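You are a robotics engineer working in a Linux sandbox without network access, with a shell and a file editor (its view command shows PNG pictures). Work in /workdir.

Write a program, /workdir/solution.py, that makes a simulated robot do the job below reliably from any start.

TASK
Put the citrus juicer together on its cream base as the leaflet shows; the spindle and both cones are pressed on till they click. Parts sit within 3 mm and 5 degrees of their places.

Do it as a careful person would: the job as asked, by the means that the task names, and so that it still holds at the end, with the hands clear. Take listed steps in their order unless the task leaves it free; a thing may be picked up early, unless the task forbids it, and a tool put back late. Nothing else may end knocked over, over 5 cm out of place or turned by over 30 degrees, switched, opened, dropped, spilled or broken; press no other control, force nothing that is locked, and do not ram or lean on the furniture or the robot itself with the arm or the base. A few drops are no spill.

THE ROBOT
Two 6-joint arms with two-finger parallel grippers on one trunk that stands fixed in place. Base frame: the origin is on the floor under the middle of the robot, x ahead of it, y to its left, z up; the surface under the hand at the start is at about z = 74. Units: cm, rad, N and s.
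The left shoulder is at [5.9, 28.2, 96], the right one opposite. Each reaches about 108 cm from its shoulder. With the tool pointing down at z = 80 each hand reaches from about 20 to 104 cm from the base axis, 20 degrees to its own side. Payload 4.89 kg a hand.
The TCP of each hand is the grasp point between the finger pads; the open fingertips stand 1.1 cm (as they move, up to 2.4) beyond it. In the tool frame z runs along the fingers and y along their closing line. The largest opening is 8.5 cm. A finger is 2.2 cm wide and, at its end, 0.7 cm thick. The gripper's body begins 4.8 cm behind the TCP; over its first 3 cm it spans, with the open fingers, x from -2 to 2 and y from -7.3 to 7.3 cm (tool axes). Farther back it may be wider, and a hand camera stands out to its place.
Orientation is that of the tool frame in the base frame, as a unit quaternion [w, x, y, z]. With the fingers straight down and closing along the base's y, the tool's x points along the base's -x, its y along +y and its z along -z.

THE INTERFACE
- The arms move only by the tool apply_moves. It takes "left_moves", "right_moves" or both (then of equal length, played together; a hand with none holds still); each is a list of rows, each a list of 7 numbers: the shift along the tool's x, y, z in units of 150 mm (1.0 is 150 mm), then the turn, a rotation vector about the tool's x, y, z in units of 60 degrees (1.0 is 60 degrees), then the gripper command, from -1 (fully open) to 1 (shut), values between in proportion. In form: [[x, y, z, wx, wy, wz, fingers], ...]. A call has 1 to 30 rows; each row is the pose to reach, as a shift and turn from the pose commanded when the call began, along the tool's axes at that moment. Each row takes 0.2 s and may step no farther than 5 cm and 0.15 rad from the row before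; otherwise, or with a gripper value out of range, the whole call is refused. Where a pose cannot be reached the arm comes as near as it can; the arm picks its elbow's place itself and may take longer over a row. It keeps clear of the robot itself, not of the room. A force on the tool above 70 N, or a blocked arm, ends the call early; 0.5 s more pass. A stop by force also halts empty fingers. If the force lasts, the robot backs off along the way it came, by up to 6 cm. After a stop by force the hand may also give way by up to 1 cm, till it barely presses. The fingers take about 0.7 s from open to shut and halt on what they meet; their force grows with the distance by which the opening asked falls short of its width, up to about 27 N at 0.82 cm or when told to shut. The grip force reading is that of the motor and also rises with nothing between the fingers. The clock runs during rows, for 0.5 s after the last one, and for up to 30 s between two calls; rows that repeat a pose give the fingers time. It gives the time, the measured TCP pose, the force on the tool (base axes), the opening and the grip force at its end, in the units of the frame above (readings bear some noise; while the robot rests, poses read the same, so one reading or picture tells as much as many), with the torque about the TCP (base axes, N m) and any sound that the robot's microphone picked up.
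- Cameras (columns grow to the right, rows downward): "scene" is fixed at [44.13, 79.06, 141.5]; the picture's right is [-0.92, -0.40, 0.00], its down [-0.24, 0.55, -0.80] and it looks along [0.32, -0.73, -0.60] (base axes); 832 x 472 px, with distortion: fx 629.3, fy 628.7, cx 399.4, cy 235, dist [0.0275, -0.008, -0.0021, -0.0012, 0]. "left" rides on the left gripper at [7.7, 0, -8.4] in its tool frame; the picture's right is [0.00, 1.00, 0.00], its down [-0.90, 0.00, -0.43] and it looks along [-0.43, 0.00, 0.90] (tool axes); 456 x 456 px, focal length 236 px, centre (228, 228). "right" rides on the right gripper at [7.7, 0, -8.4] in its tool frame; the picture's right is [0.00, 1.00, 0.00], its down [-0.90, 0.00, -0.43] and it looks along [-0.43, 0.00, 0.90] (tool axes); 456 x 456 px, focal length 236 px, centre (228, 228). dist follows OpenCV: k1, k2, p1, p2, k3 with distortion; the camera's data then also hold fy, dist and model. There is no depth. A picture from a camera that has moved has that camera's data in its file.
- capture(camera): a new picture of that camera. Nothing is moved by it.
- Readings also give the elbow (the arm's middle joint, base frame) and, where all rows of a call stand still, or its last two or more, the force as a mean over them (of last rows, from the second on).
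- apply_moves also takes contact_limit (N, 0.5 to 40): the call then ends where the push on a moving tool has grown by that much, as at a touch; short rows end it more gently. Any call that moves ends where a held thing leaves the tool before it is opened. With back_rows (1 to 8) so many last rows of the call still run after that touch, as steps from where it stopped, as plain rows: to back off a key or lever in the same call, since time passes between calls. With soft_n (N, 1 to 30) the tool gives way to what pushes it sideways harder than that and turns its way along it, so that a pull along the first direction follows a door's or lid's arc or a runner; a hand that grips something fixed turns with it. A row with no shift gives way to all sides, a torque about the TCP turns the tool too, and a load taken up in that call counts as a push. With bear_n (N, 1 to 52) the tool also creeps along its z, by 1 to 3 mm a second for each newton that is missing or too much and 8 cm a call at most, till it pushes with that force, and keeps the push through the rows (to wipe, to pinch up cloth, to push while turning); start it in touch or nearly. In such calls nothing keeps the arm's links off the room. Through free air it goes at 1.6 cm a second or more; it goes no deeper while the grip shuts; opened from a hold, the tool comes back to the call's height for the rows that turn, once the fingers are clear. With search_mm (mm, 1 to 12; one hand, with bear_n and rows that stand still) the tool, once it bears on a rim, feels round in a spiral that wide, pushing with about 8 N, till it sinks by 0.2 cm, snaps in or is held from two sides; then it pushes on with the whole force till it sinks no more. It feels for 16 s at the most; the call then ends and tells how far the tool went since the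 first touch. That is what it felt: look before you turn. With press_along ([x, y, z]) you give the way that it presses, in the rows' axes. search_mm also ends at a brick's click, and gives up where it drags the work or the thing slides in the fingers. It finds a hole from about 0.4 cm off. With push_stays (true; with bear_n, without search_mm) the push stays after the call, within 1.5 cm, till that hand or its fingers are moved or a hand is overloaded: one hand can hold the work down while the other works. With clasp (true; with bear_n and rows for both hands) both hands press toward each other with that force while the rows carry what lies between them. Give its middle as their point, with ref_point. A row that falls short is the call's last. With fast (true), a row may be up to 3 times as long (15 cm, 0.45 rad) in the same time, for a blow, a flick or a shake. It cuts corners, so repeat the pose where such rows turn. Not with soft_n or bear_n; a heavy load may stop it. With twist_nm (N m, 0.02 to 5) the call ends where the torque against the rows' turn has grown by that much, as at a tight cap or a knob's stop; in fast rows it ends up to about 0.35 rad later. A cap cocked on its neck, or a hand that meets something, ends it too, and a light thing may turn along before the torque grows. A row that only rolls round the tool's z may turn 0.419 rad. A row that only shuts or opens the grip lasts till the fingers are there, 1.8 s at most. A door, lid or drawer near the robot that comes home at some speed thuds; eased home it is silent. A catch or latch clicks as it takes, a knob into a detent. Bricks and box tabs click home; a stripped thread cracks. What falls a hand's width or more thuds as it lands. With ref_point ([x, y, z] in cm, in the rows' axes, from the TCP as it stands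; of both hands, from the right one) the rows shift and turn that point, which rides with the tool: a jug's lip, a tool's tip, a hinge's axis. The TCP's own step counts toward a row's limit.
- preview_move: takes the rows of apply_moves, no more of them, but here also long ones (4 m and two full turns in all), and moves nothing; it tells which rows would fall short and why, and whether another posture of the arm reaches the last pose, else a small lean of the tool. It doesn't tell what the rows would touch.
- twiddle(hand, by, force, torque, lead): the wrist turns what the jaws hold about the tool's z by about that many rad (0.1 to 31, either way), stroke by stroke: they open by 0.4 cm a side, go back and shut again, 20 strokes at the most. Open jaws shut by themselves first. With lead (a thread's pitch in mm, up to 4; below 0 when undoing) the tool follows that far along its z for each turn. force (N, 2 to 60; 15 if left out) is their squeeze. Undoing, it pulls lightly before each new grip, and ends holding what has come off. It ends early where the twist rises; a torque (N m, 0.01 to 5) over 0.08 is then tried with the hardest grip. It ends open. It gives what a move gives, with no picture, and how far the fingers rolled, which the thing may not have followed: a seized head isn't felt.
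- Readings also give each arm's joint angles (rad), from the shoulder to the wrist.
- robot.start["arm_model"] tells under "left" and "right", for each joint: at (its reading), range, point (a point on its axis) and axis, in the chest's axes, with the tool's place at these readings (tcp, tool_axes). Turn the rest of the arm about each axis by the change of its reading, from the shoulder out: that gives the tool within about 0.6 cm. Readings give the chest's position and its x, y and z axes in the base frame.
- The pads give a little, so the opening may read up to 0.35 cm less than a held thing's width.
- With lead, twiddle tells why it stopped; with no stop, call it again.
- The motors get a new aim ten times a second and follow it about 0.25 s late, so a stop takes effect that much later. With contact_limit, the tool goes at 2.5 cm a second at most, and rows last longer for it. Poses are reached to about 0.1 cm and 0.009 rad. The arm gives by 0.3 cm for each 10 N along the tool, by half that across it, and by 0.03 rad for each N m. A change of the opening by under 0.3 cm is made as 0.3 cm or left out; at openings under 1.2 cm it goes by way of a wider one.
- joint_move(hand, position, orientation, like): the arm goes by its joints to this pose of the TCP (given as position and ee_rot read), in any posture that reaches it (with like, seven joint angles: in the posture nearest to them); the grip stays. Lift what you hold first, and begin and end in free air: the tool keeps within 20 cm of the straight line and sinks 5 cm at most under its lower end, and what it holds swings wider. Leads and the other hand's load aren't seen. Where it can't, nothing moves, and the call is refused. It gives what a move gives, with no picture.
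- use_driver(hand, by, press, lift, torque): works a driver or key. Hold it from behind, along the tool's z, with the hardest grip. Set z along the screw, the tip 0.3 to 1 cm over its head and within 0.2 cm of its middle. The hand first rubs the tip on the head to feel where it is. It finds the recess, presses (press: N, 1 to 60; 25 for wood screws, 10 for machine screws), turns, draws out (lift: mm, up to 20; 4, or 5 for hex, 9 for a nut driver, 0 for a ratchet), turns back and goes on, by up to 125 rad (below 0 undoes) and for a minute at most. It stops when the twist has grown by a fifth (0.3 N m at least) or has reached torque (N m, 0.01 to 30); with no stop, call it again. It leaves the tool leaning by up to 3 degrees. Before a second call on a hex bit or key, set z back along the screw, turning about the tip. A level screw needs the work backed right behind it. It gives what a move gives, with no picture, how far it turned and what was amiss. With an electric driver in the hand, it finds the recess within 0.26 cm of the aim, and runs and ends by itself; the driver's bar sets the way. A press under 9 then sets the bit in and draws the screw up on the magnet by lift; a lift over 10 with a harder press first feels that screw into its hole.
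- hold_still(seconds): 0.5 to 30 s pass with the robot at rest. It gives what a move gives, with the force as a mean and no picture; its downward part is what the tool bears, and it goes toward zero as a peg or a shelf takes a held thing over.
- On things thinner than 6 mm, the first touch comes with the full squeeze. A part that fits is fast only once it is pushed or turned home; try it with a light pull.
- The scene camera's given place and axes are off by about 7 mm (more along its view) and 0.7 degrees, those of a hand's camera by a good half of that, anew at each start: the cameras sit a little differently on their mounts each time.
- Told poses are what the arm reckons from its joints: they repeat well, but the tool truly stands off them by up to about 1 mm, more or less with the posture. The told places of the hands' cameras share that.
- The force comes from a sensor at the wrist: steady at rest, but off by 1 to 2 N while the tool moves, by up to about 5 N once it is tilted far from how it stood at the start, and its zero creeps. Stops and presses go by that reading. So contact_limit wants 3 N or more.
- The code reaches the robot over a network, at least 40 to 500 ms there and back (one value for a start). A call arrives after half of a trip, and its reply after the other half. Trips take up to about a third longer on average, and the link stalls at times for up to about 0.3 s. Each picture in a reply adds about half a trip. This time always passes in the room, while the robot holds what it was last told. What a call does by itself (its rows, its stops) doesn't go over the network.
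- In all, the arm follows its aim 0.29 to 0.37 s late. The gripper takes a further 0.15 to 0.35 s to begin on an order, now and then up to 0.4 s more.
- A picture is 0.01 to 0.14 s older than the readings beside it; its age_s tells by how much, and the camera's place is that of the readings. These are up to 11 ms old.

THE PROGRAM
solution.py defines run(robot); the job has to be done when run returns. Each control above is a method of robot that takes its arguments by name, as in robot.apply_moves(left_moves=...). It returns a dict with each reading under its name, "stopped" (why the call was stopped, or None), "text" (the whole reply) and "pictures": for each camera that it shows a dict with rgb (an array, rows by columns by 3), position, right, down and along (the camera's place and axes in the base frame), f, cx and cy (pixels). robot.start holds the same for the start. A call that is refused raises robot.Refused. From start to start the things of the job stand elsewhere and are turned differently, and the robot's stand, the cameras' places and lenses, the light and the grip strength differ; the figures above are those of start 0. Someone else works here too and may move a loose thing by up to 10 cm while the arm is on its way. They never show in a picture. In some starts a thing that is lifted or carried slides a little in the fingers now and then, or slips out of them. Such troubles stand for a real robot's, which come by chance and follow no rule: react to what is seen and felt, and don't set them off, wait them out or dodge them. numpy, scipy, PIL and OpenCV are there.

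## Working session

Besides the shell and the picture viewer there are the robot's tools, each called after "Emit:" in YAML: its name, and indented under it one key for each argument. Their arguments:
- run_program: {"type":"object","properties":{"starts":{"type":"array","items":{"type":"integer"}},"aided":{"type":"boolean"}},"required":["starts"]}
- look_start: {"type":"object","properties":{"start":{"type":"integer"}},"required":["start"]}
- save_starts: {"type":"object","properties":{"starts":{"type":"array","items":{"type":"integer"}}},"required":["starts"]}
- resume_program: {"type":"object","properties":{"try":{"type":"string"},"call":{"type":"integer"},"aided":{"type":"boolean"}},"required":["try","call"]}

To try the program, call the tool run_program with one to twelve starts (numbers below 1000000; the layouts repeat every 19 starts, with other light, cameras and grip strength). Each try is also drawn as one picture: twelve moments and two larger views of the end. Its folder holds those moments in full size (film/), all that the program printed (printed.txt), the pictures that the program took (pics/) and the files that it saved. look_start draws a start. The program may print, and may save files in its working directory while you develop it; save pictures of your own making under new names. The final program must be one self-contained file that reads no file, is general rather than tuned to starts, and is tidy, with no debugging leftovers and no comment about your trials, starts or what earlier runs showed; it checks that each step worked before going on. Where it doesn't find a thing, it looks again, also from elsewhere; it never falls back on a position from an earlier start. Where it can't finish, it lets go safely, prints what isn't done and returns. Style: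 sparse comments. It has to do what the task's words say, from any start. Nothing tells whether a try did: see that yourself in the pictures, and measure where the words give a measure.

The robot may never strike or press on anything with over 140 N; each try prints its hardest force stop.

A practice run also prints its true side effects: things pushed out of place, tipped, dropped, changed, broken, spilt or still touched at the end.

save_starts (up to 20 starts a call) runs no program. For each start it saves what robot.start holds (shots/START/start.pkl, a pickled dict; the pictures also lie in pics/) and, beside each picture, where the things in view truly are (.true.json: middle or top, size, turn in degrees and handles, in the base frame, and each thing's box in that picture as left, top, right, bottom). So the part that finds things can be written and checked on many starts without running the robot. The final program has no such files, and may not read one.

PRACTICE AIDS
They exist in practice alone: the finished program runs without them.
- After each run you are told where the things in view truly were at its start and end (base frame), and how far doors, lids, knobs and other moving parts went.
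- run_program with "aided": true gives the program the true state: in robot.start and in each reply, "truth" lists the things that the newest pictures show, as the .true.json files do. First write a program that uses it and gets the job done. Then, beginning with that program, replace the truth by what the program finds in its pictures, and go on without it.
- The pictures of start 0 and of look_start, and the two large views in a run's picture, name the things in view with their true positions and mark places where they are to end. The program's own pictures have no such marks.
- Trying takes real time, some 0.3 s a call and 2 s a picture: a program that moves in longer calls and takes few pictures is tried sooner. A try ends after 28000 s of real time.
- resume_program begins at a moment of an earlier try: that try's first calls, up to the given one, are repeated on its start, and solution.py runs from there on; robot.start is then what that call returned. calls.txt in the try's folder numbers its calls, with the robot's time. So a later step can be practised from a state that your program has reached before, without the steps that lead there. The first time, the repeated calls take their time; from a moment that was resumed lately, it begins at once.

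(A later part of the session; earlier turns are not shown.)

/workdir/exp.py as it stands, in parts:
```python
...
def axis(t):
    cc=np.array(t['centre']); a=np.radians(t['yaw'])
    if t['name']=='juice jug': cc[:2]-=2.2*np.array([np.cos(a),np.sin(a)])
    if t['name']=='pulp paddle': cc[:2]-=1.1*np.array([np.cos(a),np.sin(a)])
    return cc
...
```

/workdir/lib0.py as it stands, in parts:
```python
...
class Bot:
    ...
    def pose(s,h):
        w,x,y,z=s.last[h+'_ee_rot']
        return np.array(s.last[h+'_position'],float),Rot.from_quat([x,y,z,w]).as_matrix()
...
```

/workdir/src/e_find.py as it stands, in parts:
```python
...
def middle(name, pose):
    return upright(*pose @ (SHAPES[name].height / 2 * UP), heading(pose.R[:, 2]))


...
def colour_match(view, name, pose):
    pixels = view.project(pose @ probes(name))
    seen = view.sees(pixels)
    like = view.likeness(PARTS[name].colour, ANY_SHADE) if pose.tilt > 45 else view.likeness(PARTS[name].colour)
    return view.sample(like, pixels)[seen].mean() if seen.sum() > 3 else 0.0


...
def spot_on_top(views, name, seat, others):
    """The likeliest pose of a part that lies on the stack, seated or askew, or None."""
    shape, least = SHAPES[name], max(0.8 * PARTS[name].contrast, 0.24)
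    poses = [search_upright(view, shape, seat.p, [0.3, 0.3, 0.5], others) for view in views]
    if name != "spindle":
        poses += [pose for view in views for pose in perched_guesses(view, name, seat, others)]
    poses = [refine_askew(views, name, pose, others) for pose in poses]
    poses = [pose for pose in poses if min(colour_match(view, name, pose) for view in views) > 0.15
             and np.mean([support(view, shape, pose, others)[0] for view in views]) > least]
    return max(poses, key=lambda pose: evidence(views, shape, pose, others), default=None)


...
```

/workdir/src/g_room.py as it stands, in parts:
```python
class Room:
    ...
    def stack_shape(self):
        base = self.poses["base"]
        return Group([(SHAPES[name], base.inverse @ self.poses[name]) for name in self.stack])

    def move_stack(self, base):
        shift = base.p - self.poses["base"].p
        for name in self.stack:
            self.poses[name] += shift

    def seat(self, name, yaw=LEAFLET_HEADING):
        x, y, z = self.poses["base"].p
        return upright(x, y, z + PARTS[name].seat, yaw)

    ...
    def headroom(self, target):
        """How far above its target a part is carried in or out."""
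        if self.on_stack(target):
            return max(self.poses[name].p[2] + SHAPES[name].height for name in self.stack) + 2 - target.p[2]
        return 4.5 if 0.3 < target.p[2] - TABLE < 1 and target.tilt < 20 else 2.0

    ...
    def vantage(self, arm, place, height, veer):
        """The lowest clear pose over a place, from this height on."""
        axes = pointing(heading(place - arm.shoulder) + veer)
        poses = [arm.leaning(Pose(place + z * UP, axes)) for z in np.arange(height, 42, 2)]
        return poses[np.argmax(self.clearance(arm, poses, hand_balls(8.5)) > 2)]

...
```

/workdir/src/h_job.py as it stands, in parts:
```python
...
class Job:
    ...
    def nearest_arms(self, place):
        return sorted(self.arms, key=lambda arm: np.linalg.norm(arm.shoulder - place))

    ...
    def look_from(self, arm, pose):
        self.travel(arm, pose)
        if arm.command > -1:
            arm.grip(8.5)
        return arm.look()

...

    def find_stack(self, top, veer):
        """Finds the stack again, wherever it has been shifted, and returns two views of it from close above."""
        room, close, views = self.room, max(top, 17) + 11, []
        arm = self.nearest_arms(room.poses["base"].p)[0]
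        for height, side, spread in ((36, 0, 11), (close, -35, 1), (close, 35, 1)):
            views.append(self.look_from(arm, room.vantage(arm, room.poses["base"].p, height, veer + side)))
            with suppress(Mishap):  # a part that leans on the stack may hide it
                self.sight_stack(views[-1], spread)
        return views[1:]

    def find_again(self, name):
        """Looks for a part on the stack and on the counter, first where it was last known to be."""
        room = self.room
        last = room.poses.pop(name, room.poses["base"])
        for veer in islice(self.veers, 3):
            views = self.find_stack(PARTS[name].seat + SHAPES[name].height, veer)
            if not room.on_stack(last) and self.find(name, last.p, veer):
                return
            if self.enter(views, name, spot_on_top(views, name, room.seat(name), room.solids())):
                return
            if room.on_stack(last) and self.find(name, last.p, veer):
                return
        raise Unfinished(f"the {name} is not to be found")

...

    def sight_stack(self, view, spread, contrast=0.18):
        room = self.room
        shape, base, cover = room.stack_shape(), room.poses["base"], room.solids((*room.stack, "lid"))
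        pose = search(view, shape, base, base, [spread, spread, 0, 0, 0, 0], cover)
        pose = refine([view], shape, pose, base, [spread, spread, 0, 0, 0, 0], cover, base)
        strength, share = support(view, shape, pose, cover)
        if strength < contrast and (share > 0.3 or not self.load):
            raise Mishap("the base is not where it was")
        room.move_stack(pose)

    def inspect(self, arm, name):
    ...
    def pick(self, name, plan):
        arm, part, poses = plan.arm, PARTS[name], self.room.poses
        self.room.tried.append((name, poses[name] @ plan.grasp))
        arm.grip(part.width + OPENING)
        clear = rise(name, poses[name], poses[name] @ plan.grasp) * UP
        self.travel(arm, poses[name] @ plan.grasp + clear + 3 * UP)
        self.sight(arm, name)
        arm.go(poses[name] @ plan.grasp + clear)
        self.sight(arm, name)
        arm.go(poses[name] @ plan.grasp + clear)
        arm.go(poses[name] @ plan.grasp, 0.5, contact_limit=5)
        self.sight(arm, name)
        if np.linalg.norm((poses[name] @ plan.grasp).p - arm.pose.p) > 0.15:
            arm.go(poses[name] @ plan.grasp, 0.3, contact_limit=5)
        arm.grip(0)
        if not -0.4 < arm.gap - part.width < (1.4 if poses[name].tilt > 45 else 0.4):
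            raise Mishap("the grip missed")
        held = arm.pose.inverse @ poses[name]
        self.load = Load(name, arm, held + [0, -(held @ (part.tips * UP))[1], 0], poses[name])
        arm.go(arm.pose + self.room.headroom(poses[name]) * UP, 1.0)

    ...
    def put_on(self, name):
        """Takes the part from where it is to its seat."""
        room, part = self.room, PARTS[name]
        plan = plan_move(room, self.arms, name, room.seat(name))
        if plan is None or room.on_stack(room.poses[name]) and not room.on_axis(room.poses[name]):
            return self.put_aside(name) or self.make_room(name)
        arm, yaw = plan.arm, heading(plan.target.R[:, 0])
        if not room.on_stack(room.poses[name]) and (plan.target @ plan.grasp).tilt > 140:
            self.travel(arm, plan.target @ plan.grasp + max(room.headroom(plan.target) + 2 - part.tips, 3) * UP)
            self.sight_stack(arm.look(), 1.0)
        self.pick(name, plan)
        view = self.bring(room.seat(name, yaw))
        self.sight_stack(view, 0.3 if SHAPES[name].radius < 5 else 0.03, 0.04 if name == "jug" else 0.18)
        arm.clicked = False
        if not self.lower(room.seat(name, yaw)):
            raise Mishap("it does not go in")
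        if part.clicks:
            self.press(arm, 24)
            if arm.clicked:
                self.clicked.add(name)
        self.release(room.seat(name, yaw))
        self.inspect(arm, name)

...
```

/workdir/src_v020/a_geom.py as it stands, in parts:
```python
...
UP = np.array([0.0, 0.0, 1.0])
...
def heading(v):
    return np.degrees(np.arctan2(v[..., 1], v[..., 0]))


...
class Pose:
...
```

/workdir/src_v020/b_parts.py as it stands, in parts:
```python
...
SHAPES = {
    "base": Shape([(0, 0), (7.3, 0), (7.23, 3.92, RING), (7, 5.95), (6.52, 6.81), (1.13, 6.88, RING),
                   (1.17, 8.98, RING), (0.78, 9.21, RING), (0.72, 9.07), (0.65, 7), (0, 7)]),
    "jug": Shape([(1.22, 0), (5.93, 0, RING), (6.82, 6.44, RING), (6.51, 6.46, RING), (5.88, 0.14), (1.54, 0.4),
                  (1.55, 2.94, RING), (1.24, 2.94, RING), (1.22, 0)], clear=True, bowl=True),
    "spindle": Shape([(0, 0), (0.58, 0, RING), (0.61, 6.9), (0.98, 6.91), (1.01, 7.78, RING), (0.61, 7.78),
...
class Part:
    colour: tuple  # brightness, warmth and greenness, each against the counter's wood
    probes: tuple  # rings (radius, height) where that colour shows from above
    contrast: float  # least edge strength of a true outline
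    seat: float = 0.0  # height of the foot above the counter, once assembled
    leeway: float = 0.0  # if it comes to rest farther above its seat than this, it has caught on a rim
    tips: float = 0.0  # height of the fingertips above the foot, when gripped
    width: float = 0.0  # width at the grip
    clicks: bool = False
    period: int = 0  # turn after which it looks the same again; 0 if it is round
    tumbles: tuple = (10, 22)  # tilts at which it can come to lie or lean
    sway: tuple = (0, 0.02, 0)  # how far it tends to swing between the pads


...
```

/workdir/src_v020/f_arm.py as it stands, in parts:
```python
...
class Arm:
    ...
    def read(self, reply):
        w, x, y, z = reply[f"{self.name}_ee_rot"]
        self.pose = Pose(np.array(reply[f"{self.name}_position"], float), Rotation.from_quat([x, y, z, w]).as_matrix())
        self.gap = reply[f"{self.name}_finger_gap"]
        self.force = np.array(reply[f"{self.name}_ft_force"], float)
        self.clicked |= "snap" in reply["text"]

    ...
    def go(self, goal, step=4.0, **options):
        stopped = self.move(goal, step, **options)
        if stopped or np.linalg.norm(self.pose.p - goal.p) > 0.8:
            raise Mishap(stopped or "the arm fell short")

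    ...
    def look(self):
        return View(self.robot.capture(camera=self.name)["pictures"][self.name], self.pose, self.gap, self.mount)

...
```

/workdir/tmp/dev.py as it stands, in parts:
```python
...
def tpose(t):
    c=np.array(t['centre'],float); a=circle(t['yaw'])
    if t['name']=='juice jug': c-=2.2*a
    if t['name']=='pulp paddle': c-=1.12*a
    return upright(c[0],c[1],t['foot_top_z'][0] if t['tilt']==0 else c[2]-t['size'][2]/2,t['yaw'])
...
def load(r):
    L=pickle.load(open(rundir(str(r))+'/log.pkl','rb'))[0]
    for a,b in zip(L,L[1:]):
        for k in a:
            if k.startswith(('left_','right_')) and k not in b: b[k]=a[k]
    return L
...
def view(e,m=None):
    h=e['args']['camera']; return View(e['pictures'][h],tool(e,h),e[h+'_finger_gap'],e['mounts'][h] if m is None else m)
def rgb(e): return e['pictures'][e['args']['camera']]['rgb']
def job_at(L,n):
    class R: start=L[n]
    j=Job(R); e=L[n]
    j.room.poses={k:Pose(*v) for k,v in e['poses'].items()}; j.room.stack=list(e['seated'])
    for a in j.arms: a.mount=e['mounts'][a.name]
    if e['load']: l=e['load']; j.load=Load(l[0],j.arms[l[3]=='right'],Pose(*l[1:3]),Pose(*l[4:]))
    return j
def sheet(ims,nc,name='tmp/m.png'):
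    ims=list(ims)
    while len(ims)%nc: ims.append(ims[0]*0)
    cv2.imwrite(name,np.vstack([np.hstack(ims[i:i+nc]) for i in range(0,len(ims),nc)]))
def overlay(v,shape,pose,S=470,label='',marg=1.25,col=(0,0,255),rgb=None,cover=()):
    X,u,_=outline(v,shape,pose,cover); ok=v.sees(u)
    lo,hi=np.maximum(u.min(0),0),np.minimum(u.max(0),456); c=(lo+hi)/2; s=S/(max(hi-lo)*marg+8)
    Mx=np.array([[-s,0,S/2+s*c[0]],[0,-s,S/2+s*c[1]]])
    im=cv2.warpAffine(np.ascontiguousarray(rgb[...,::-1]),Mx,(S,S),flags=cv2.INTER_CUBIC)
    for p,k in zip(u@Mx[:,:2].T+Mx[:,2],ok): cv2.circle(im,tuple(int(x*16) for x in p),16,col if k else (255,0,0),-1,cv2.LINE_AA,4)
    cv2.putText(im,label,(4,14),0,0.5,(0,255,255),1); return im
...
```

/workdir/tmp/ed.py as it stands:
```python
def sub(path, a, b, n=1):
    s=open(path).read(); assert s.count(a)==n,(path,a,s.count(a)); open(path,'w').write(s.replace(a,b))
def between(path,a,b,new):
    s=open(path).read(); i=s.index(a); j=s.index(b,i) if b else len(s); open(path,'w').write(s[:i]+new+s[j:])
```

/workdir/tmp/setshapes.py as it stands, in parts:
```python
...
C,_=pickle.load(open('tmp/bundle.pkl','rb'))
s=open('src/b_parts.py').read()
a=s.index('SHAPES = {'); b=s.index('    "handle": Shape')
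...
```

Emit:
run_program:
  starts: [28,32,33,34]
  aided: true

```text
start 28: the program ran to its end; ended at 582 s after 329 calls; force stops 0; side effects: none; picture: runs/023_start28/film.png
truly, at the start (base frame, cm): juicer base middle [80.4, 9.6, 78.6], turned -85.0 degrees; juice jug middle [93.6, 46.2, 77.2], turned 100.0 degrees; fine sieve middle [69.1, 27.4, 75.2], turned 90.0 degrees; pulp basket middle [80.9, -10.9, 75.7], turned -98.0 degrees; pulp paddle middle [65.0, -24.7, 75.6], turned 70.0 degrees; dome lid middle [90.3, -32.3, 79.0], turned -13.0 degrees; drive spindle middle [69.7, 42.5, 80.0], turned -96.0 degrees; small cone middle [95.3, -2.1, 75.8], turned 59.0 degrees; large cone middle [102.6, 12.7, 76.8], turned -4.0 degrees; spindle block middle [69.7, 42.5, 75.7], turned -96.0 degrees
truly, at the end (base frame, cm): juicer base middle [80.4, 9.6, 78.6], turned -85.0 degrees; juice jug middle [86.4, 20.8, 79.6], turned 116.0 degrees; fine sieve middle [62.0, 24.5, 75.2], turned 82.0 degrees; pulp basket middle [75.5, -12.4, 75.7], turned -95.0 degrees; pulp paddle middle [65.0, -24.7, 75.6], turned 70.0 degrees; dome lid middle [90.3, -32.3, 79.0], turned -13.0 degrees; drive spindle middle [69.7, 42.5, 80.0], turned -96.0 degrees; small cone middle [95.3, -2.1, 75.8], turned 59.0 degrees; large cone middle [64.5, -1.5, 76.8], turned -9.0 degrees; spindle block middle [69.7, 42.5, 75.7], turned -96.0 degrees
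jug: dev drop
Stopped: the jug would not go on. Not put on: jug, spindle, sieve, basket, paddle, small cone, large cone, lid.

start 32: the program ran to its end; ended at 1067 s after 576 calls; force stops 0; side effects: none; picture: runs/023_start32/film.png
truly, at the start (base frame, cm): juicer base middle [76.0, 0.0, 78.6], turned -90.0 degrees; juice jug middle [88.3, 39.1, 77.2], turned 162.0 degrees; fine sieve middle [71.3, 17.3, 75.2], turned -171.0 degrees; pulp basket middle [63.5, -17.4, 75.7], turned 89.0 degrees; pulp paddle middle [79.2, -29.2, 75.6], turned -67.0 degrees; dome lid middle [96.7, -33.7, 79.0], turned 105.0 degrees; drive spindle middle [65.8, 30.9, 80.0], turned -93.0 degrees; small cone middle [93.3, -7.0, 75.8], turned -17.0 degrees; large cone middle [92.0, 12.2, 76.8], turned -137.0 degrees; spindle block middle [65.8, 30.9, 75.7], turned -93.0 degrees
truly, at the end (base frame, cm): juicer base middle [76.1, -0.2, 78.6], turned -110.0 degrees; juice jug middle [74.5, 1.4, 84.2], turned 137.0 degrees; fine sieve middle [76.1, 0.0, 86.7], turned 168.0 degrees; pulp basket middle [76.1, 0.1, 88.0], turned 62.0 degrees; pulp paddle middle [76.1, -1.3, 88.7], turned -90.0 degrees; dome lid middle [76.1, 0.0, 93.9], turned -164.0 degrees; large cone middle [76.1, -0.2, 93.4], turned -145.0 degrees; spindle block middle [65.8, 30.9, 75.7], turned -93.0 degrees
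jug: dev drop
sieve: dev drop
sieve: it does not go in
basket: dev drop
lid: dev drop

start 33: the program ran to its end; ended at 623 s after 350 calls; force stops 0; side effects: none; picture: runs/023_start33/film.png
truly, at the start (base frame, cm): juicer base middle [69.6, 4.7, 78.6], turned -179.0 degrees; juice jug middle [87.4, 43.5, 77.2], turned 102.0 degrees; fine sieve middle [84.1, 22.8, 75.2], turned -110.0 degrees; pulp basket middle [65.9, -16.4, 75.7], turned 3.0 degrees; pulp paddle middle [63.6, -31.9, 75.6], turned 37.0 degrees; dome lid middle [91.0, -18.2, 79.0], turned -85.0 degrees; drive spindle middle [62.4, 26.9, 80.0], turned -103.0 degrees; small cone middle [94.3, 3.9, 75.8], turned 99.0 degrees; large cone middle [84.8, -2.5, 76.8], turned -91.0 degrees; spindle block middle [62.4, 26.9, 75.7], turned -103.0 degrees
truly, at the end (base frame, cm): juicer base middle [69.6, 4.7, 78.6], turned -179.0 degrees; juice jug middle [75.2, 16.3, 79.5], turned 112.0 degrees; fine sieve middle [84.2, 22.9, 75.2], turned -110.0 degrees; pulp basket middle [55.0, -13.5, 75.7], turned 14.0 degrees; pulp paddle middle [63.6, -31.9, 75.6], turned 37.0 degrees; dome lid middle [91.0, -18.2, 79.0], turned -85.0 degrees; drive spindle middle [62.4, 26.9, 80.0], turned -103.0 degrees; small cone middle [94.3, 3.9, 75.8], turned 99.0 degrees; large cone middle [53.5, 14.5, 76.8], turned 160.0 degrees; spindle block middle [62.4, 26.9, 75.7], turned -103.0 degrees
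jug: dev drop
large cone: it is not where it was
Stopped: the jug would not go on. Not put on: jug, spindle, sieve, basket, paddle, small cone, large cone, lid.

start 34: the program ran to its end; ended at 773 s after 410 calls; force stops 0; side effects: none; picture: runs/023_start34/film.png
truly, at the start (base frame, cm): juicer base middle [69.9, -4.7, 78.6], turned -84.0 degrees; juice jug middle [87.0, 21.8, 77.2], turned 81.0 degrees; fine sieve middle [70.5, 12.5, 75.2], turned -90.0 degrees; pulp basket middle [73.6, -23.7, 75.7], turned -64.0 degrees; pulp paddle middle [50.2, -33.1, 75.6], turned 51.0 degrees; dome lid middle [86.6, -45.2, 79.0], turned 92.0 degrees; drive spindle middle [65.1, 24.7, 80.0], turned -89.0 degrees; small cone middle [87.4, -8.1, 75.8], turned 109.0 degrees; large cone middle [53.0, 9.0, 76.8], turned 173.0 degrees; spindle block middle [65.1, 24.7, 75.7], turned -89.0 degrees
truly, at the end (base frame, cm): juicer base middle [69.9, -4.6, 78.6], turned -84.0 degrees; juice jug middle [70.3, -2.4, 84.2], turned 80.0 degrees; fine sieve middle [69.9, -4.5, 86.7], turned -93.0 degrees; pulp basket middle [69.8, -4.5, 88.0], turned -61.0 degrees; dome lid middle [69.9, -4.6, 93.9], turned 178.0 degrees; drive spindle middle [69.9, -4.6, 86.5], turned -119.0 degrees; small cone middle [69.9, -4.6, 92.2], turned 99.0 degrees
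jug: dev drop
sieve: dev drop
basket: dev drop
lid: dev drop
```

```bash
cd /workdir && cat > tmp/t1.py <<'E'
exec(open('tmp/dev.py').read())
ims=[]
L=load('023_start32'); y=None
for e in L:
    b=e['T']['base']; s=(b['centre'][:2],b['yaw'],e['T']['jug']['yaw'] if 'jug' in e['seated'] else 0) if 'seated' in e else None
    if s and (y is None or abs(s[1]-y[1])>1.5 or np.linalg.norm(np.array(s[0])-y[0])>0.15):
        y=s; print(e['n'],e['part'],'/'.join(e['stack'][::-1][2:]),s,e['left_ft_force'],e['right_ft_force'],e['T'].get(e['part'],{}).get('centre'),e['T'].get(e['part'],{}).get('tilt'))
for s in (28,33):
  L=load(f'023_start{s}'); c=[e for e in L if e['call']=='capture' and 'examine' in e['stack']][:2]
  for e in c:
    p=Pose(*L[c[1]['n']+1]['poses']['jug']); print(s,e['T']['jug'],middle('jug',p).p,p.tilt,heading(p.R[:,2]))
    ims.append(overlay(view(e),SHAPES['jug'],p,S=380,marg=1.8,rgb=rgb(e),label=str(e['n'])))
sheet(ims[:8],4)
E
timeout 300 python3 tmp/t1.py
```

```text
1 None move/send ([76.0, 0.0], -90.0, 0) [-0.2, 0.2, 0.4] [-0.3, 0.2, -0.4] None None
294 sieve put_on/bring/bring/travel/follow/go/move/send ([76.3, -0.2], -110.0, 138.0) [-1.5, 0.1, 0.4] [-0.7, 0.1, -13.5] [76.4, -0.2, 95.6] 1
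296 sieve put_on/lower/go/move/send ([76.1, -0.3], -111.0, 137.0) [-1.5, 0.0, 0.2] [-0.3, 0.0, -13.6] [76.3, -0.2, 95.6] 0
33 {'name': 'juice jug', 'centre': [75.2, 16.3, 79.5], 'size': [17.8, 13.4, 6.5], 'yaw': 112.0, 'tilt': 42, 'foot_top_z': [69.6, 89.3]} [69.81  4.44 79.57] 31.703293978727558 116.4670564660459
33 {'name': 'juice jug', 'centre': [75.2, 16.3, 79.5], 'size': [17.8, 13.4, 6.5], 'yaw': 112.0, 'tilt': 42, 'foot_top_z': [69.6, 89.3]} [69.81  4.44 79.57] 31.703293978727558 116.4670564660459
```

View /workdir/tmp/m.png

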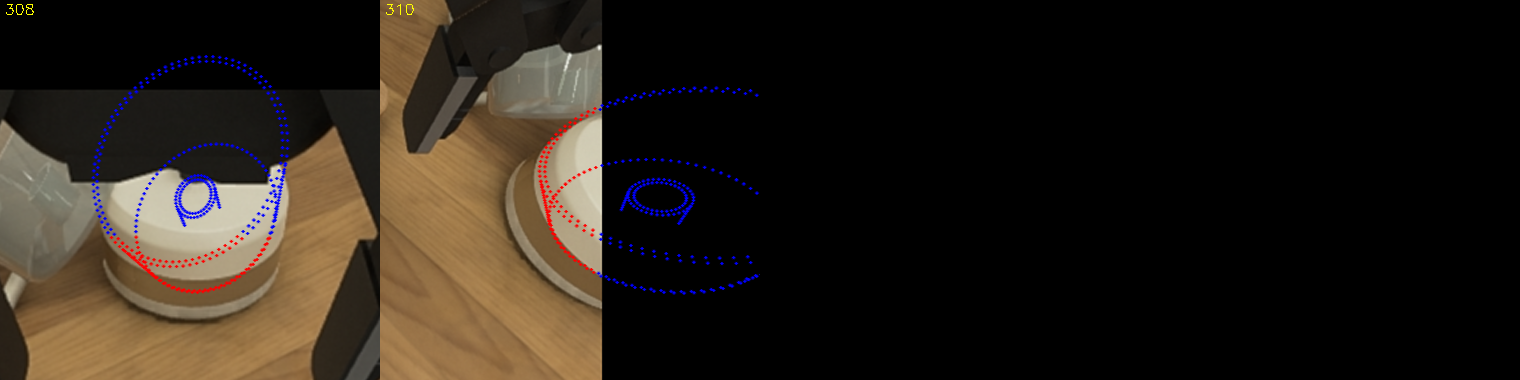

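```bash
cd /workdir && cat > tmp/t1.py <<'E'
exec(open('tmp/dev.py').read())
L=load('023_start32')
for e in L[175:400]:
    if e['part']=='sieve' and (e['call']!='capture' or 'find_stack' not in e['stack']) and not ('lower' in e['stack'] and e['n']>300 and e['n']%12) and 'find' not in e['stack']:
        h='right' if e['right_position'][1]>-45 else 'left'; T=e['T']['sieve']; B=e['poses'].get('sieve')
        print(e['n'],h[0],'/'.join(x for x in e['stack'][::-1][2:] if x not in('go','move','send','follow','travel','look')),np.round(e[h+'_position'],1),'F',e[h+'_ft_force'],'T',T['centre'],T['tilt'],'base',e['T']['base']['centre'][2],B and (middle('sieve',Pose(*B)).p.round(1),round(Pose(*B).tilt)))
E
timeout 300 python3 tmp/t1.py | cut -c1-170 | tail -48
```

```text
254 l put_on/lower [76.5 -0.1 92.1] F [-1.3, 0.4, 0.8] T [76.5, -0.1, 90.2] 0 base 78.6 (array([76.4, -0.3, 95.7]), 0)
255 l put_on/lower [76.4 -0.1 92.7] F [-0.6, -0.2, -0.4] T [76.4, -0.1, 90.8] 0 base 78.6 (array([76.4, -0.3, 95.7]), 0)
256 l put_on/lower [76.3 -0.1 92.7] F [-1.4, -0.5, -0.1] T [76.3, -0.1, 90.7] 0 base 78.6 (array([76.4, -0.3, 95.7]), 0)
257 l put_on/lower [76.3 -0.1 92.1] F [-1.2, -0.6, 0.8] T [76.3, -0.1, 90.1] 0 base 78.6 (array([76.4, -0.3, 95.7]), 0)
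258 l put_on/lower [76.3 -0.1 92.7] F [-1.1, -0.3, -0.6] T [76.3, -0.1, 90.7] 0 base 78.6 (array([76.4, -0.3, 95.7]), 0)
259 l put_on/lower [76.4 -0.3 92.7] F [-1.3, -0.2, -0.6] T [76.4, -0.3, 90.7] 0 base 78.6 (array([76.4, -0.3, 95.7]), 0)
260 l put_on/lower [76.4 -0.3 92.2] F [-0.9, 0.3, 0.6] T [76.4, -0.3, 90.2] 0 base 78.6 (array([76.4, -0.3, 95.7]), 0)
261 l put_on/lower [76.4 -0.3 92.7] F [-1.4, 0.0, -1.1] T [76.4, -0.3, 90.7] 0 base 78.6 (array([76.4, -0.3, 95.7]), 0)
262 l put_on/lower [76.5 -0.2 92.7] F [-3.2, -0.1, -0.7] T [76.5, -0.2, 90.7] 0 base 78.6 (array([76.4, -0.3, 95.7]), 0)
263 l put_on/lower [76.5 -0.2 92.2] F [-2.9, 1.0, -0.3] T [76.5, -0.2, 90.2] 0 base 78.6 (array([76.4, -0.3, 95.7]), 0)
264 l put_on/lower [76.5 -0.2 92.8] F [-1.7, 0.0, -0.8] T [76.5, -0.2, 90.8] 0 base 78.6 (array([76.4, -0.3, 95.7]), 0)
265 l put_on/lower [76.6 -0.1 92.8] F [-5.9, 0.1, -0.2] T [76.6, -0.1, 90.8] 1 base 78.6 (array([76.4, -0.3, 95.7]), 0)
266 l put_on/lower [76.6 -0.  92.1] F [-2.4, 0.3, -0.1] T [76.6, -0.1, 90.2] 0 base 78.6 (array([76.4, -0.3, 95.7]), 0)
267 l put_on/lower [76.6 -0.1 92.6] F [-4.9, 1.1, -2.2] T [76.6, -0.1, 90.6] 1 base 78.6 (array([76.4, -0.3, 95.7]), 0)
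268 l put_on/lower [76.6 -0.  92.6] F [-3.5, -0.9, -1.5] T [76.6, 0.0, 90.6] 0 base 78.6 (array([76.4, -0.3, 95.7]), 0)
269 l put_on/lower [76.6  0.  92.1] F [-4.6, -0.9, 0.6] T [76.6, 0.0, 90.2] 0 base 78.6 (array([76.4, -0.3, 95.7]), 0)
270 l put_on/lower [76.5  0.  92.6] F [-3.4, -0.9, -1.9] T [76.6, 0.0, 90.7] 0 base 78.6 (array([76.4, -0.3, 95.7]), 0)
271 l put_on/lower [76.5  0.2 92.7] F [-1.3, -0.5, -0.5] T [76.5, 0.2, 90.7] 0 base 78.6 (array([76.4, -0.3, 95.7]), 0)
272 l put_on/lower [76.5  0.2 92.1] F [-1.6, 0.0, 0.9] T [76.5, 0.2, 90.2] 0 base 78.6 (array([76.4, -0.3, 95.7]), 0)
273 l put_on/lower [76.5  0.2 92.7] F [-0.5, -0.2, -0.4] T [76.5, 0.2, 90.8] 0 base 78.6 (array([76.4, -0.3, 95.7]), 0)
274 l put_on/lower [76.2  0.1 92.7] F [-0.7, -0.9, -0.1] T [76.2, 0.1, 90.7] 0 base 78.6 (array([76.4, -0.3, 95.7]), 0)
275 l put_on/lower [76.2  0.1 88.7] F [-3.2, -1.6, 0.8] T [76.2, 0.1, 86.8] 0 base 78.6 (array([76.4, -0.3, 95.7]), 0)
276 l put_on/release/grip [76.3  0.1 88.7] F [-1.4, -0.2, 0.6] T [76.2, 0.1, 86.7] 0 base 78.6 (array([76.4, -0.3, 86.8]), 0)
277 l put_on/release [76.3  0.1 92.9] F [-1.5, -0.4, -0.2] T [76.2, 0.1, 86.7] 0 base 78.6 (array([76.4, -0.3, 86.8]), 0)
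278 l put_on/inspect [76.3  0.1 92.9] F [-1.5, -0.4, -0.2] T [76.2, 0.1, 86.7] 0 base 78.6 (array([76.4, -0.3, 86.8]), 0)
279 l put_on/pick/grip [76.2  0.1 92.9] F [-1.2, -0.4, -0.1] T [76.2, 0.1, 86.7] 0 base 78.6 (array([76.2,  0.1, 86.7]), 0)
280 l put_on/pick [ 76.2   0.1 105.9] F [-1.3, 0.1, 0.2] T [76.2, 0.1, 86.7] 0 base 78.6 (array([76.2,  0.1, 86.7]), 0)
281 l put_on/pick [ 45.2  52.1 106.1] F [-1.3, -0.1, 0.3] T [76.2, 0.1, 86.7] 0 base 78.6 (array([76.2,  0.1, 86.7]), 0)
282 l put_on/pick [ 45.  52. 106.] F [-0.4, -0.2, 0.5] T [76.2, 0.1, 86.7] 0 base 78.6 (array([76.2,  0.1, 86.7]), 0)
283 r put_on/pick [ 76.1   0.1 106. ] F [-0.9, 0.2, 0.4] T [76.2, 0.1, 86.7] 0 base 78.6 (array([76.2,  0.1, 86.7]), 0)
284 r put_on/pick [76.2  0.1 94.8] F [-0.7, 0.5, 0.4] T [76.2, 0.1, 86.7] 0 base 78.6 (array([76.2,  0.1, 86.7]), 0)
285 r put_on/pick/sight [76.2  0.1 94.8] F [-0.7, 0.5, 0.4] T [76.2, 0.1, 86.7] 0 base 78.6 (array([76.2,  0.1, 86.7]), 0)
286 r put_on/pick [76.2  0.  91.9] F [-0.9, 0.3, 0.2] T [76.2, 0.1, 86.7] 0 base 78.6 (array([76.2,  0. , 86.8]), 0)
287 r put_on/pick/sight [76.2  0.  91.9] F [-0.9, 0.3, 0.2] T [76.2, 0.1, 86.7] 0 base 78.6 (array([76.2,  0. , 86.8]), 0)
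288 r put_on/pick [76.2  0.  91.8] F [-0.7, 0.4, 0.4] T [76.2, 0.1, 86.7] 0 base 78.6 (array([76.2,  0. , 86.8]), 0)
289 r put_on/pick [76.2  0.1 88.7] F [-0.5, 0.3, 0.5] T [76.2, 0.1, 86.7] 0 base 78.6 (array([76.2,  0. , 86.8]), 0)
290 r put_on/pick/sight [76.2  0.1 88.7] F [-0.5, 0.3, 0.5] T [76.2, 0.1, 86.7] 0 base 78.6 (array([76.2,  0. , 86.8]), 0)
291 r put_on/pick/grip [76.2  0.1 88.8] F [-0.8, 0.0, 0.6] T [76.2, 0.1, 86.7] 0 base 78.6 (array([76.3,  0. , 86.8]), 0)
292 r put_on/pick [76.2  0.  97. ] F [-0.6, 0.1, -13.7] T [76.2, 0.0, 95.0] 1 base 86.8 (array([76.3,  0. , 86.8]), 0)
293 r put_on/bring/bring [76.3 -0.  97.7] F [-0.4, 0.0, -13.8] T [76.2, 0.0, 95.7] 1 base 87.5 (array([76.3,  0. , 86.8]), 0)
294 r put_on/bring/bring [76.4 -0.3 97.6] F [-0.7, 0.1, -13.5] T [76.4, -0.2, 95.6] 1 base 87.4 (array([76.3,  0. , 86.8]), 0)
295 r put_on/bring/bring [76.4 -0.3 97.6] F [-0.7, 0.1, -13.5] T [76.4, -0.2, 95.6] 1 base 87.4 (array([76.3,  0. , 86.8]), 0)
296 r put_on/lower [76.3 -0.2 97.6] F [-0.3, 0.0, -13.6] T [76.3, -0.2, 95.6] 0 base 87.4 (array([76.4, -0.3, 95.6]), 1)
297 r put_on/lower [76.5 -0.2 92.7] F [-0.6, 0.3, -13.1] T [76.4, -0.2, 90.7] 0 base 82.6 (array([76.4, -0.3, 95.6]), 1)
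298 r put_on/lower [76.4 -0.2 88.8] F [-2.0, 0.0, -11.1] T [76.4, -0.2, 86.8] 0 base 78.6 (array([76.4, -0.3, 95.6]), 1)
299 r put_on/release/grip [76.4 -0.2 88.9] F [-0.6, 0.2, 0.4] T [76.3, -0.2, 86.7] 0 base 78.6 (array([76.4, -0.3, 86.8]), 0)
300 r put_on/release [76.4 -0.2 92.8] F [-0.5, 0.1, -0.2] T [76.3, -0.2, 86.7] 0 base 78.6 (array([76.4, -0.3, 86.8]), 0)
301 r put_on/inspect [76.4 -0.2 92.8] F [-0.5, 0.1, -0.2] T [76.3, -0.2, 86.7] 0 base 78.6 (array([76.4, -0.3, 86.8]), 0)
```

```bash
cd /workdir && cat > tmp/t1.py <<'E'
exec(open('tmp/dev.py').read())
L=load('023_start32'); last=None; ims=[]
for a,e in zip(L[20:],L[21:]):
    if a['call']=='capture' and 'base' in a['poses']:
        b=e['poses']['base'][0]; 
        if np.linalg.norm(b-a['poses']['base'][0])>1e-4 or 'find_stack' in a['stack']:
            print(a['n'],a['args']['camera'][0],a['part'],'/'.join(x for x in a['stack'][::-1][2:] if x not in('go','move','send','follow','travel','look')),b[:2]-a['T']['base']['centre'][:2],[(k,(e['poses'][k][0]-b)[:2].round(2).tolist(),(tpose(a['T'][k]).p-tpose(a['T']['base']).p)[:2].round(2).tolist()) for k in e['seated'][1:2]])
            if 130<a['n']<215:
                r=job_at(L,e['n']).room; ims.append(overlay(view(a),r.stack_shape(),r.poses['base'],S=380,marg=1.2,rgb=rgb(a),label=str(a['n'])))
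sheet(ims[:8],4)
E
timeout 300 python3 tmp/t1.py | cut -c1-170 | head -24
```

```text
39 r None  [ 0.07 -0.04] []
44 l jug put_on [-0.  0.] []
67 l jug find_stack/look_from [-0. -0.] []
70 l jug find_stack/look_from [-0.03  0.02] []
72 l jug find_stack/look_from [ 0.02 -0.01] [('jug', [0.02, -0.08], [0.04, -0.12])]
75 l spindle put_on [0.01 0.01] [('jug', [0.02, -0.08], [0.04, -0.12])]
89 l spindle put_on/bring/bring [0.   0.01] [('jug', [0.02, -0.08], [0.04, -0.12])]
104 l sieve put_on [-0.01 -0.02] [('jug', [0.02, -0.08], [0.04, -0.12])]
128 r sieve find_stack/look_from [0.25 0.8 ] [('jug', [0.02, -0.08], [0.04, -0.12])]
131 r sieve find_stack/look_from [0.25 0.8 ] [('jug', [0.02, -0.08], [0.04, -0.12])]
133 r sieve find_stack/look_from [0.25 0.8 ] [('jug', [0.02, -0.08], [0.04, -0.12])]
147 r sieve put_on/bring/bring [0.24 0.8 ] [('jug', [0.02, -0.08], [0.04, -0.12])]
221 l sieve find_stack/look_from [ 0.33 -0.17] [('jug', [0.02, -0.08], [0.04, -0.12])]
224 l sieve find_stack/look_from [ 0.33 -0.17] [('jug', [0.02, -0.08], [0.04, -0.12])]
226 l sieve find_stack/look_from [ 0.43 -0.25] [('jug', [0.02, -0.08], [0.04, -0.12])]
240 l sieve put_on/bring/bring [ 0.44 -0.25] [('jug', [0.02, -0.08], [0.04, -0.12])]
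295 r sieve put_on/bring/bring [ 0.13 -0.06] [('jug', [0.02, -0.08], [0.03, -0.07])]
303 r basket put_on [ 0.32 -0.09] [('jug', [0.02, -0.08], [0.13, 0.03])]
326 r basket find_stack/look_from [ 0.32 -0.09] [('jug', [0.02, -0.08], [0.13, 0.03])]
329 r basket find_stack/look_from [ 0.32 -0.09] [('jug', [0.02, -0.08], [0.13, 0.03])]
331 r basket find_stack/look_from [ 0.32 -0.09] [('jug', [0.02, -0.08], [0.13, 0.03])]
352 r basket put_on [ 0.31 -0.05] [('jug', [0.02, -0.08], [0.13, 0.03])]
366 r basket put_on/bring/bring [ 0.31 -0.06] [('jug', [0.02, -0.08], [0.13, 0.03])]
375 r paddle put_on [ 0.31 -0.06] [('jug', [0.02, -0.08], [0.13, 0.03])]
```

View /workdir/tmp/m.png

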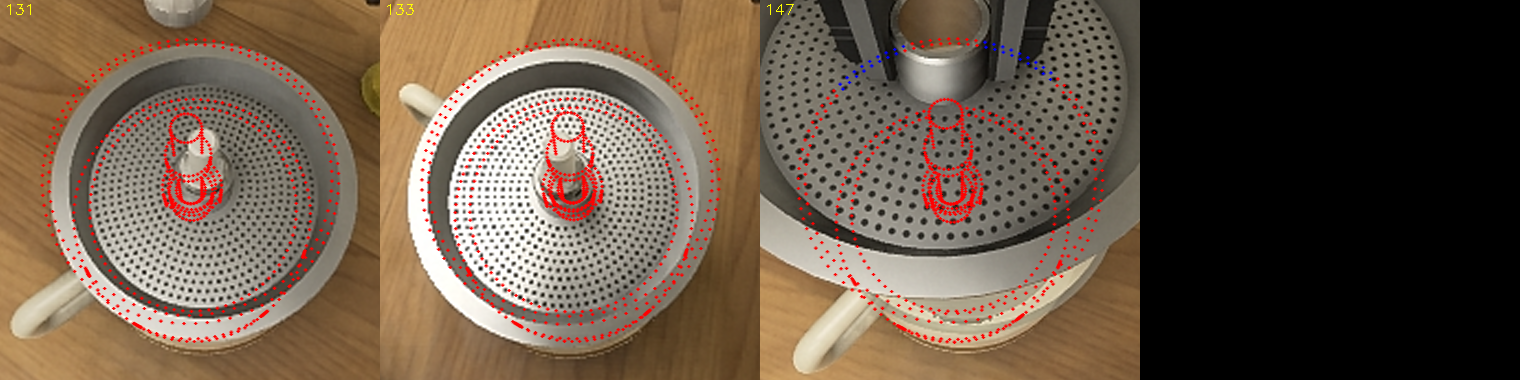

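```bash
cd /workdir && cat > tmp/t2.py <<'E'
exec(open('tmp/ed.py').read())
H='src/h_job.py'
between(H,'    def find_stack','    def find_again','''    def find_stack(self, top, veer):
        """Finds the stack again if it has been moved, and returns two views of it from close above."""
        room = self.room
        arm = self.nearest_arms(room.poses["base"].p)[0]
        view = self.look_from(arm, room.vantage(arm, room.poses["base"].p, 36, veer))
        with suppress(Mishap):  # a part that lies on the stack hides it, or makes it seem a little shifted
            self.sight_stack(view, 11, least=1.5)
        return [self.look_from(arm, room.vantage(arm, room.poses["base"].p, max(top, 17) + 11, veer + side))
                for side in (-35, 35)]

''')
sub(H,'def sight_stack(self, view, spread, contrast=0.18):','def sight_stack(self, view, spread, contrast=0.18, least=0.0):')
sub(H,'''        room.move_stack(pose)
''','''        if np.linalg.norm(pose.p - base.p) > least:
            room.move_stack(pose)
''')
sub(H,'self.sight_stack(arm.look(), 1.0)','self.sight_stack(arm.look(), 1.5)')
sub(H,'arm.go(arm.pose + self.room.headroom(poses[name]) * UP, 1.0)','arm.go(arm.pose + self.room.headroom(poses[name]) * UP, 1.0, contact_limit=8)')
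F='src/e_find.py'
sub(F,'''    poses = [pose for pose in poses if min(colour_match(view, name, pose) for view in views) > 0.15
''','''    poses = [pose for pose in poses if pose.p[2] > seat.p[2] - 3
             and min(colour_match(view, name, pose) for view in views) > 0.15
''')
sub('src/b_parts.py','tumbles: tuple = (10, 22)','tumbles: tuple = (10, 22, 33, 44)')
E
python3 tmp/t2.py && ./drop.sh "{'jug':((1.8,2.0),3),'sieve':((1.85,2.0),3),'basket':((1.85,2.0),3),'lid':((1.8,2.0),3)}"
```

```text
1406 solution.py
```

Emit:
run_program:
  starts: [28,32,33,35]
  aided: true

```text
start 28: the program ran to its end; ended at 605 s after 334 calls; force stops 0; side effects: none; picture: runs/024_start28/film.png
truly, at the start (base frame, cm): juicer base middle [80.4, 9.6, 78.6], turned -85.0 degrees; juice jug middle [93.6, 46.2, 77.2], turned 100.0 degrees; fine sieve middle [69.1, 27.4, 75.2], turned 90.0 degrees; pulp basket middle [80.9, -10.9, 75.7], turned -98.0 degrees; pulp paddle middle [65.0, -24.7, 75.6], turned 70.0 degrees; dome lid middle [90.3, -32.3, 79.0], turned -13.0 degrees; drive spindle middle [69.7, 42.5, 80.0], turned -96.0 degrees; small cone middle [95.3, -2.1, 75.8], turned 59.0 degrees; large cone middle [102.6, 12.7, 76.8], turned -4.0 degrees; spindle block middle [69.7, 42.5, 75.7], turned -96.0 degrees
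truly, at the end (base frame, cm): juicer base middle [80.4, 9.6, 78.6], turned -85.0 degrees; juice jug middle [84.7, 24.7, 79.2], turned 132.0 degrees; fine sieve middle [62.0, 24.4, 75.2], turned 82.0 degrees; pulp basket middle [75.5, -12.4, 75.7], turned -95.0 degrees; pulp paddle middle [65.0, -24.7, 75.6], turned 70.0 degrees; dome lid middle [90.3, -32.3, 79.0], turned -13.0 degrees; drive spindle middle [69.7, 42.5, 80.0], turned -96.0 degrees; small cone middle [95.3, -2.1, 75.8], turned 59.0 degrees; large cone middle [64.6, -1.6, 76.8], turned -9.0 degrees; spindle block middle [69.7, 42.5, 75.7], turned -96.0 degrees
jug: dev drop
Stopped: the jug would not go on. Not put on: jug, spindle, sieve, basket, paddle, small cone, large cone, lid.

start 32: the program ran to its end; ended at 847 s after 206 calls; force stops 0; side effects: none; picture: runs/024_start32/film.png
truly, at the start (base frame, cm): juicer base middle [76.0, 0.0, 78.6], turned -90.0 degrees; juice jug middle [88.3, 39.1, 77.2], turned 162.0 degrees; fine sieve middle [71.3, 17.3, 75.2], turned -171.0 degrees; pulp basket middle [63.5, -17.4, 75.7], turned 89.0 degrees; pulp paddle middle [79.2, -29.2, 75.6], turned -67.0 degrees; dome lid middle [96.7, -33.7, 79.0], turned 105.0 degrees; drive spindle middle [65.8, 30.9, 80.0], turned -93.0 degrees; small cone middle [93.3, -7.0, 75.8], turned -17.0 degrees; large cone middle [92.0, 12.2, 76.8], turned -137.0 degrees; spindle block middle [65.8, 30.9, 75.7], turned -93.0 degrees
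truly, at the end (base frame, cm): juicer base middle [76.0, 0.0, 78.6], turned -90.0 degrees; juice jug middle [78.4, 11.2, 79.9], turned 144.0 degrees; fine sieve middle [71.2, 17.4, 75.2], turned -171.0 degrees; pulp basket middle [63.5, -17.4, 75.7], turned 89.0 degrees; pulp paddle middle [79.2, -29.2, 75.6], turned -67.0 degrees; dome lid middle [96.7, -33.7, 79.0], turned 105.0 degrees; drive spindle middle [65.8, 30.9, 80.0], turned -93.0 degrees; small cone middle [93.3, -7.0, 75.8], turned -17.0 degrees; large cone middle [92.0, 12.2, 76.8], turned -137.0 degrees; spindle block middle [65.8, 30.9, 75.7], turned -93.0 degrees
jug: dev drop
Stopped: the jug is not to be found. Not put on: jug, spindle, sieve, basket, paddle, small cone, large cone, lid.

start 33: the program ran to its end; ended at 1334 s after 594 calls; force stops 0; side effects: none; picture: runs/024_start33/film.png
truly, at the start (base frame, cm): juicer base middle [69.6, 4.7, 78.6], turned -179.0 degrees; juice jug middle [87.4, 43.5, 77.2], turned 102.0 degrees; fine sieve middle [84.1, 22.8, 75.2], turned -110.0 degrees; pulp basket middle [65.9, -16.4, 75.7], turned 3.0 degrees; pulp paddle middle [63.6, -31.9, 75.6], turned 37.0 degrees; dome lid middle [91.0, -18.2, 79.0], turned -85.0 degrees; drive spindle middle [62.4, 26.9, 80.0], turned -103.0 degrees; small cone middle [94.3, 3.9, 75.8], turned 99.0 degrees; large cone middle [84.8, -2.5, 76.8], turned -91.0 degrees; spindle block middle [62.4, 26.9, 75.7], turned -103.0 degrees
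truly, at the end (base frame, cm): juicer base middle [69.6, 4.7, 78.6], turned -179.0 degrees; juice jug middle [69.6, 2.6, 84.2], turned -89.0 degrees; fine sieve middle [69.5, 4.9, 86.7], turned -169.0 degrees; pulp basket middle [69.5, 5.0, 88.0], turned 7.0 degrees; pulp paddle middle [70.5, 5.3, 88.7], turned 31.0 degrees; dome lid middle [69.4, 5.1, 93.9], turned -63.0 degrees; large cone middle [69.6, 4.7, 93.4], turned -81.0 degrees; spindle block middle [62.4, 26.9, 75.7], turned -103.0 degrees
jug: dev drop
jug: stopped in row 20 (left hand): the force on the tool changed by as much as was asked; the commanded pose now lies on the row's line, as far along as the tool got
jug: it is not where it was
sieve: it is not where it was
sieve: dev drop
sieve: it came to rest on nothing
basket: it is not where it was
basket: dev drop
lid: dev drop
lid: stopped in row 7 (left hand): the force on the tool changed by as much as was asked; the commanded pose now lies on the row's line, as far along as the tool got

start 35: the program ran to its end; ended at 1866 s after 787 calls; force stops 0; side effects: none; picture: runs/024_start35/film.png
truly, at the start (base frame, cm): juicer base middle [77.9, 4.1, 78.6], turned -87.0 degrees; juice jug middle [94.9, 37.8, 77.2], turned 87.0 degrees; fine sieve middle [70.4, 24.0, 75.2], turned 177.0 degrees; pulp basket middle [74.9, -15.8, 75.7], turned -100.0 degrees; pulp paddle middle [76.7, -34.3, 75.6], turned 153.0 degrees; dome lid middle [99.4, -23.5, 79.0], turned -73.0 degrees; drive spindle middle [75.9, 38.1, 80.0], turned -92.0 degrees; small cone middle [92.1, 1.5, 75.8], turned -18.0 degrees; large cone middle [92.0, 23.0, 76.8], turned -87.0 degrees; spindle block middle [75.9, 38.1, 75.7], turned -92.0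 degrees
truly, at the end (base frame, cm): juicer base middle [77.9, 4.1, 78.6], turned -87.0 degrees; juice jug middle [77.6, 1.9, 84.2], turned -95.0 degrees; fine sieve middle [77.7, 4.1, 86.7], turned -148.0 degrees; pulp basket middle [77.6, 4.0, 88.0], turned -145.0 degrees; pulp paddle middle [77.0, 4.6, 88.7], turned 151.0 degrees; dome lid middle [77.4, 4.0, 93.9], turned -51.0 degrees; large cone middle [77.9, 4.1, 93.4], turned -83.0 degrees
jug: dev drop
jug: stopped in row 18 (left hand): the force on the tool changed by as much as was asked; the commanded pose now lies on the row's line, as far along as the tool got
jug: stopped in row 17 (left hand): the force on the tool changed by as much as was asked; the commanded pose now lies on the row's line, as far along as the tool got
jug: stopped in row 12 (left hand): the force on the tool changed by as much as was asked; the commanded pose now lies on the row's line, as far along as the tool got
sieve: dev drop
sieve: it came to rest on nothing
sieve: it came to rest on nothing
basket: dev drop
large cone: it is not where it was
lid: dev drop
lid: it is not where it was
lid: stopped in row 5 (left hand): the force on the tool changed by as much as was asked; the commanded pose now lies on the row's line, as far along as the tool got
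lid: stopped in row 6 (left hand): the force on the tool changed by as much as was asked; the commanded pose now lies on the row's line, as far along as the tool got
```

```bash
cd /workdir && cat > tmp/axis.py <<'E'
# axis.py RUN : believed axis error and true offsets of the seated parts, whenever they change
exec(open('tmp/dev.py').read())
L=load(sys.argv[1]); last=None
for a,e in zip(L[20:],L[21:]):
    if 'base' not in e.get('poses',{}): continue
    tb=tpose(a['T']['base']).p[:2]
    s=[e['poses']['base'][0][:2]-tb]+[tpose(a['T'][k]).p[:2]-tb if k in e['seated'] else np.zeros(2) for k in ('jug','sieve','basket','lid')]
    s=np.array(s)
    if last is None or np.abs(s-last).max()>0.13:
        last=s; h='left' if a['left_position'][1]<45 else 'right'
        print(a['n'],a['part'],'/'.join(x for x in a['stack'][::-1][2:] if x not in('go','move','send','follow','travel','look'))[-34:],' '.join('%s %.2f,%.2f'%(k,*v) for k,v in zip(('belief','jug','sieve','basket','lid'),s) if v.any()),a[h+'_ft_force'])
E
timeout 300 python3 tmp/axis.py 024_start33; echo; timeout 300 python3 tmp/axis.py 024_start35
```

```text
20 None  belief 0.01,0.01 [0.4, 0.3, -0.1]
415 paddle put_on belief -0.04,0.17 jug -0.10,0.00 sieve -0.10,0.10 basket -0.10,0.00 [-0.6, 0.5, -0.2]
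441 small cone put_on belief 0.04,0.03 jug -0.10,0.00 sieve -0.10,0.10 basket -0.10,0.00 [0.5, 1.5, -0.1]
505 lid put_on belief -0.06,0.17 jug -0.10,0.00 sieve -0.10,0.10 basket 0.00,0.10 [-0.2, 0.7, -0.7]
542 lid put_on/put_aside/pick belief -0.06,0.17 jug -0.04,0.10 sieve 0.00,0.20 basket 0.00,0.30 [0.4, 0.7, -0.1]
572 lid put_on belief -0.09,0.35 jug -0.04,0.10 sieve -0.10,0.20 basket -0.10,0.30 [0.2, 0.0, -0.3]
592 lid put_on/inspect belief -0.10,0.35 jug -0.04,0.10 sieve -0.10,0.20 basket -0.10,0.30 lid -0.20,0.40 [0.4, 0.2, -0.5]

20 None  belief -0.04,0.06 [0.1, 0.1, 0.5]
107 jug put_on belief -0.24,-0.11 [-0.6, 1.6, 0.7]
204 jug put_on belief -0.00,0.07 [-0.4, 1.0, 0.4]
422 basket find_stack/look_from belief -0.01,-2.94 jug -0.05,-0.01 sieve 0.00,-0.10 [0.1, 0.0, 0.2]
473 basket find_stack/look_from belief -0.06,0.08 jug -0.05,-0.01 sieve 0.00,-0.10 [-0.5, 0.3, -0.1]
529 paddle put_on belief -0.08,-0.07 jug -0.05,-0.01 sieve 0.10,-0.10 [0.0, -1.5, 0.8]
657 lid put_on/bring/grip belief -0.06,-0.08 jug -0.05,-0.01 sieve -0.20,-0.10 basket -0.30,-0.10 [1.0, -1.2, 0.6]
765 lid put_on belief -0.40,-0.02 jug -0.11,-0.01 sieve -0.20,0.00 basket -0.30,-0.10 [0.7, 0.1, -0.2]
785 lid put_on/inspect belief -0.40,-0.03 jug -0.11,-0.01 sieve -0.20,0.00 basket -0.30,-0.10 lid -0.50,-0.10 [0.4, 0.4, -0.9]
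```

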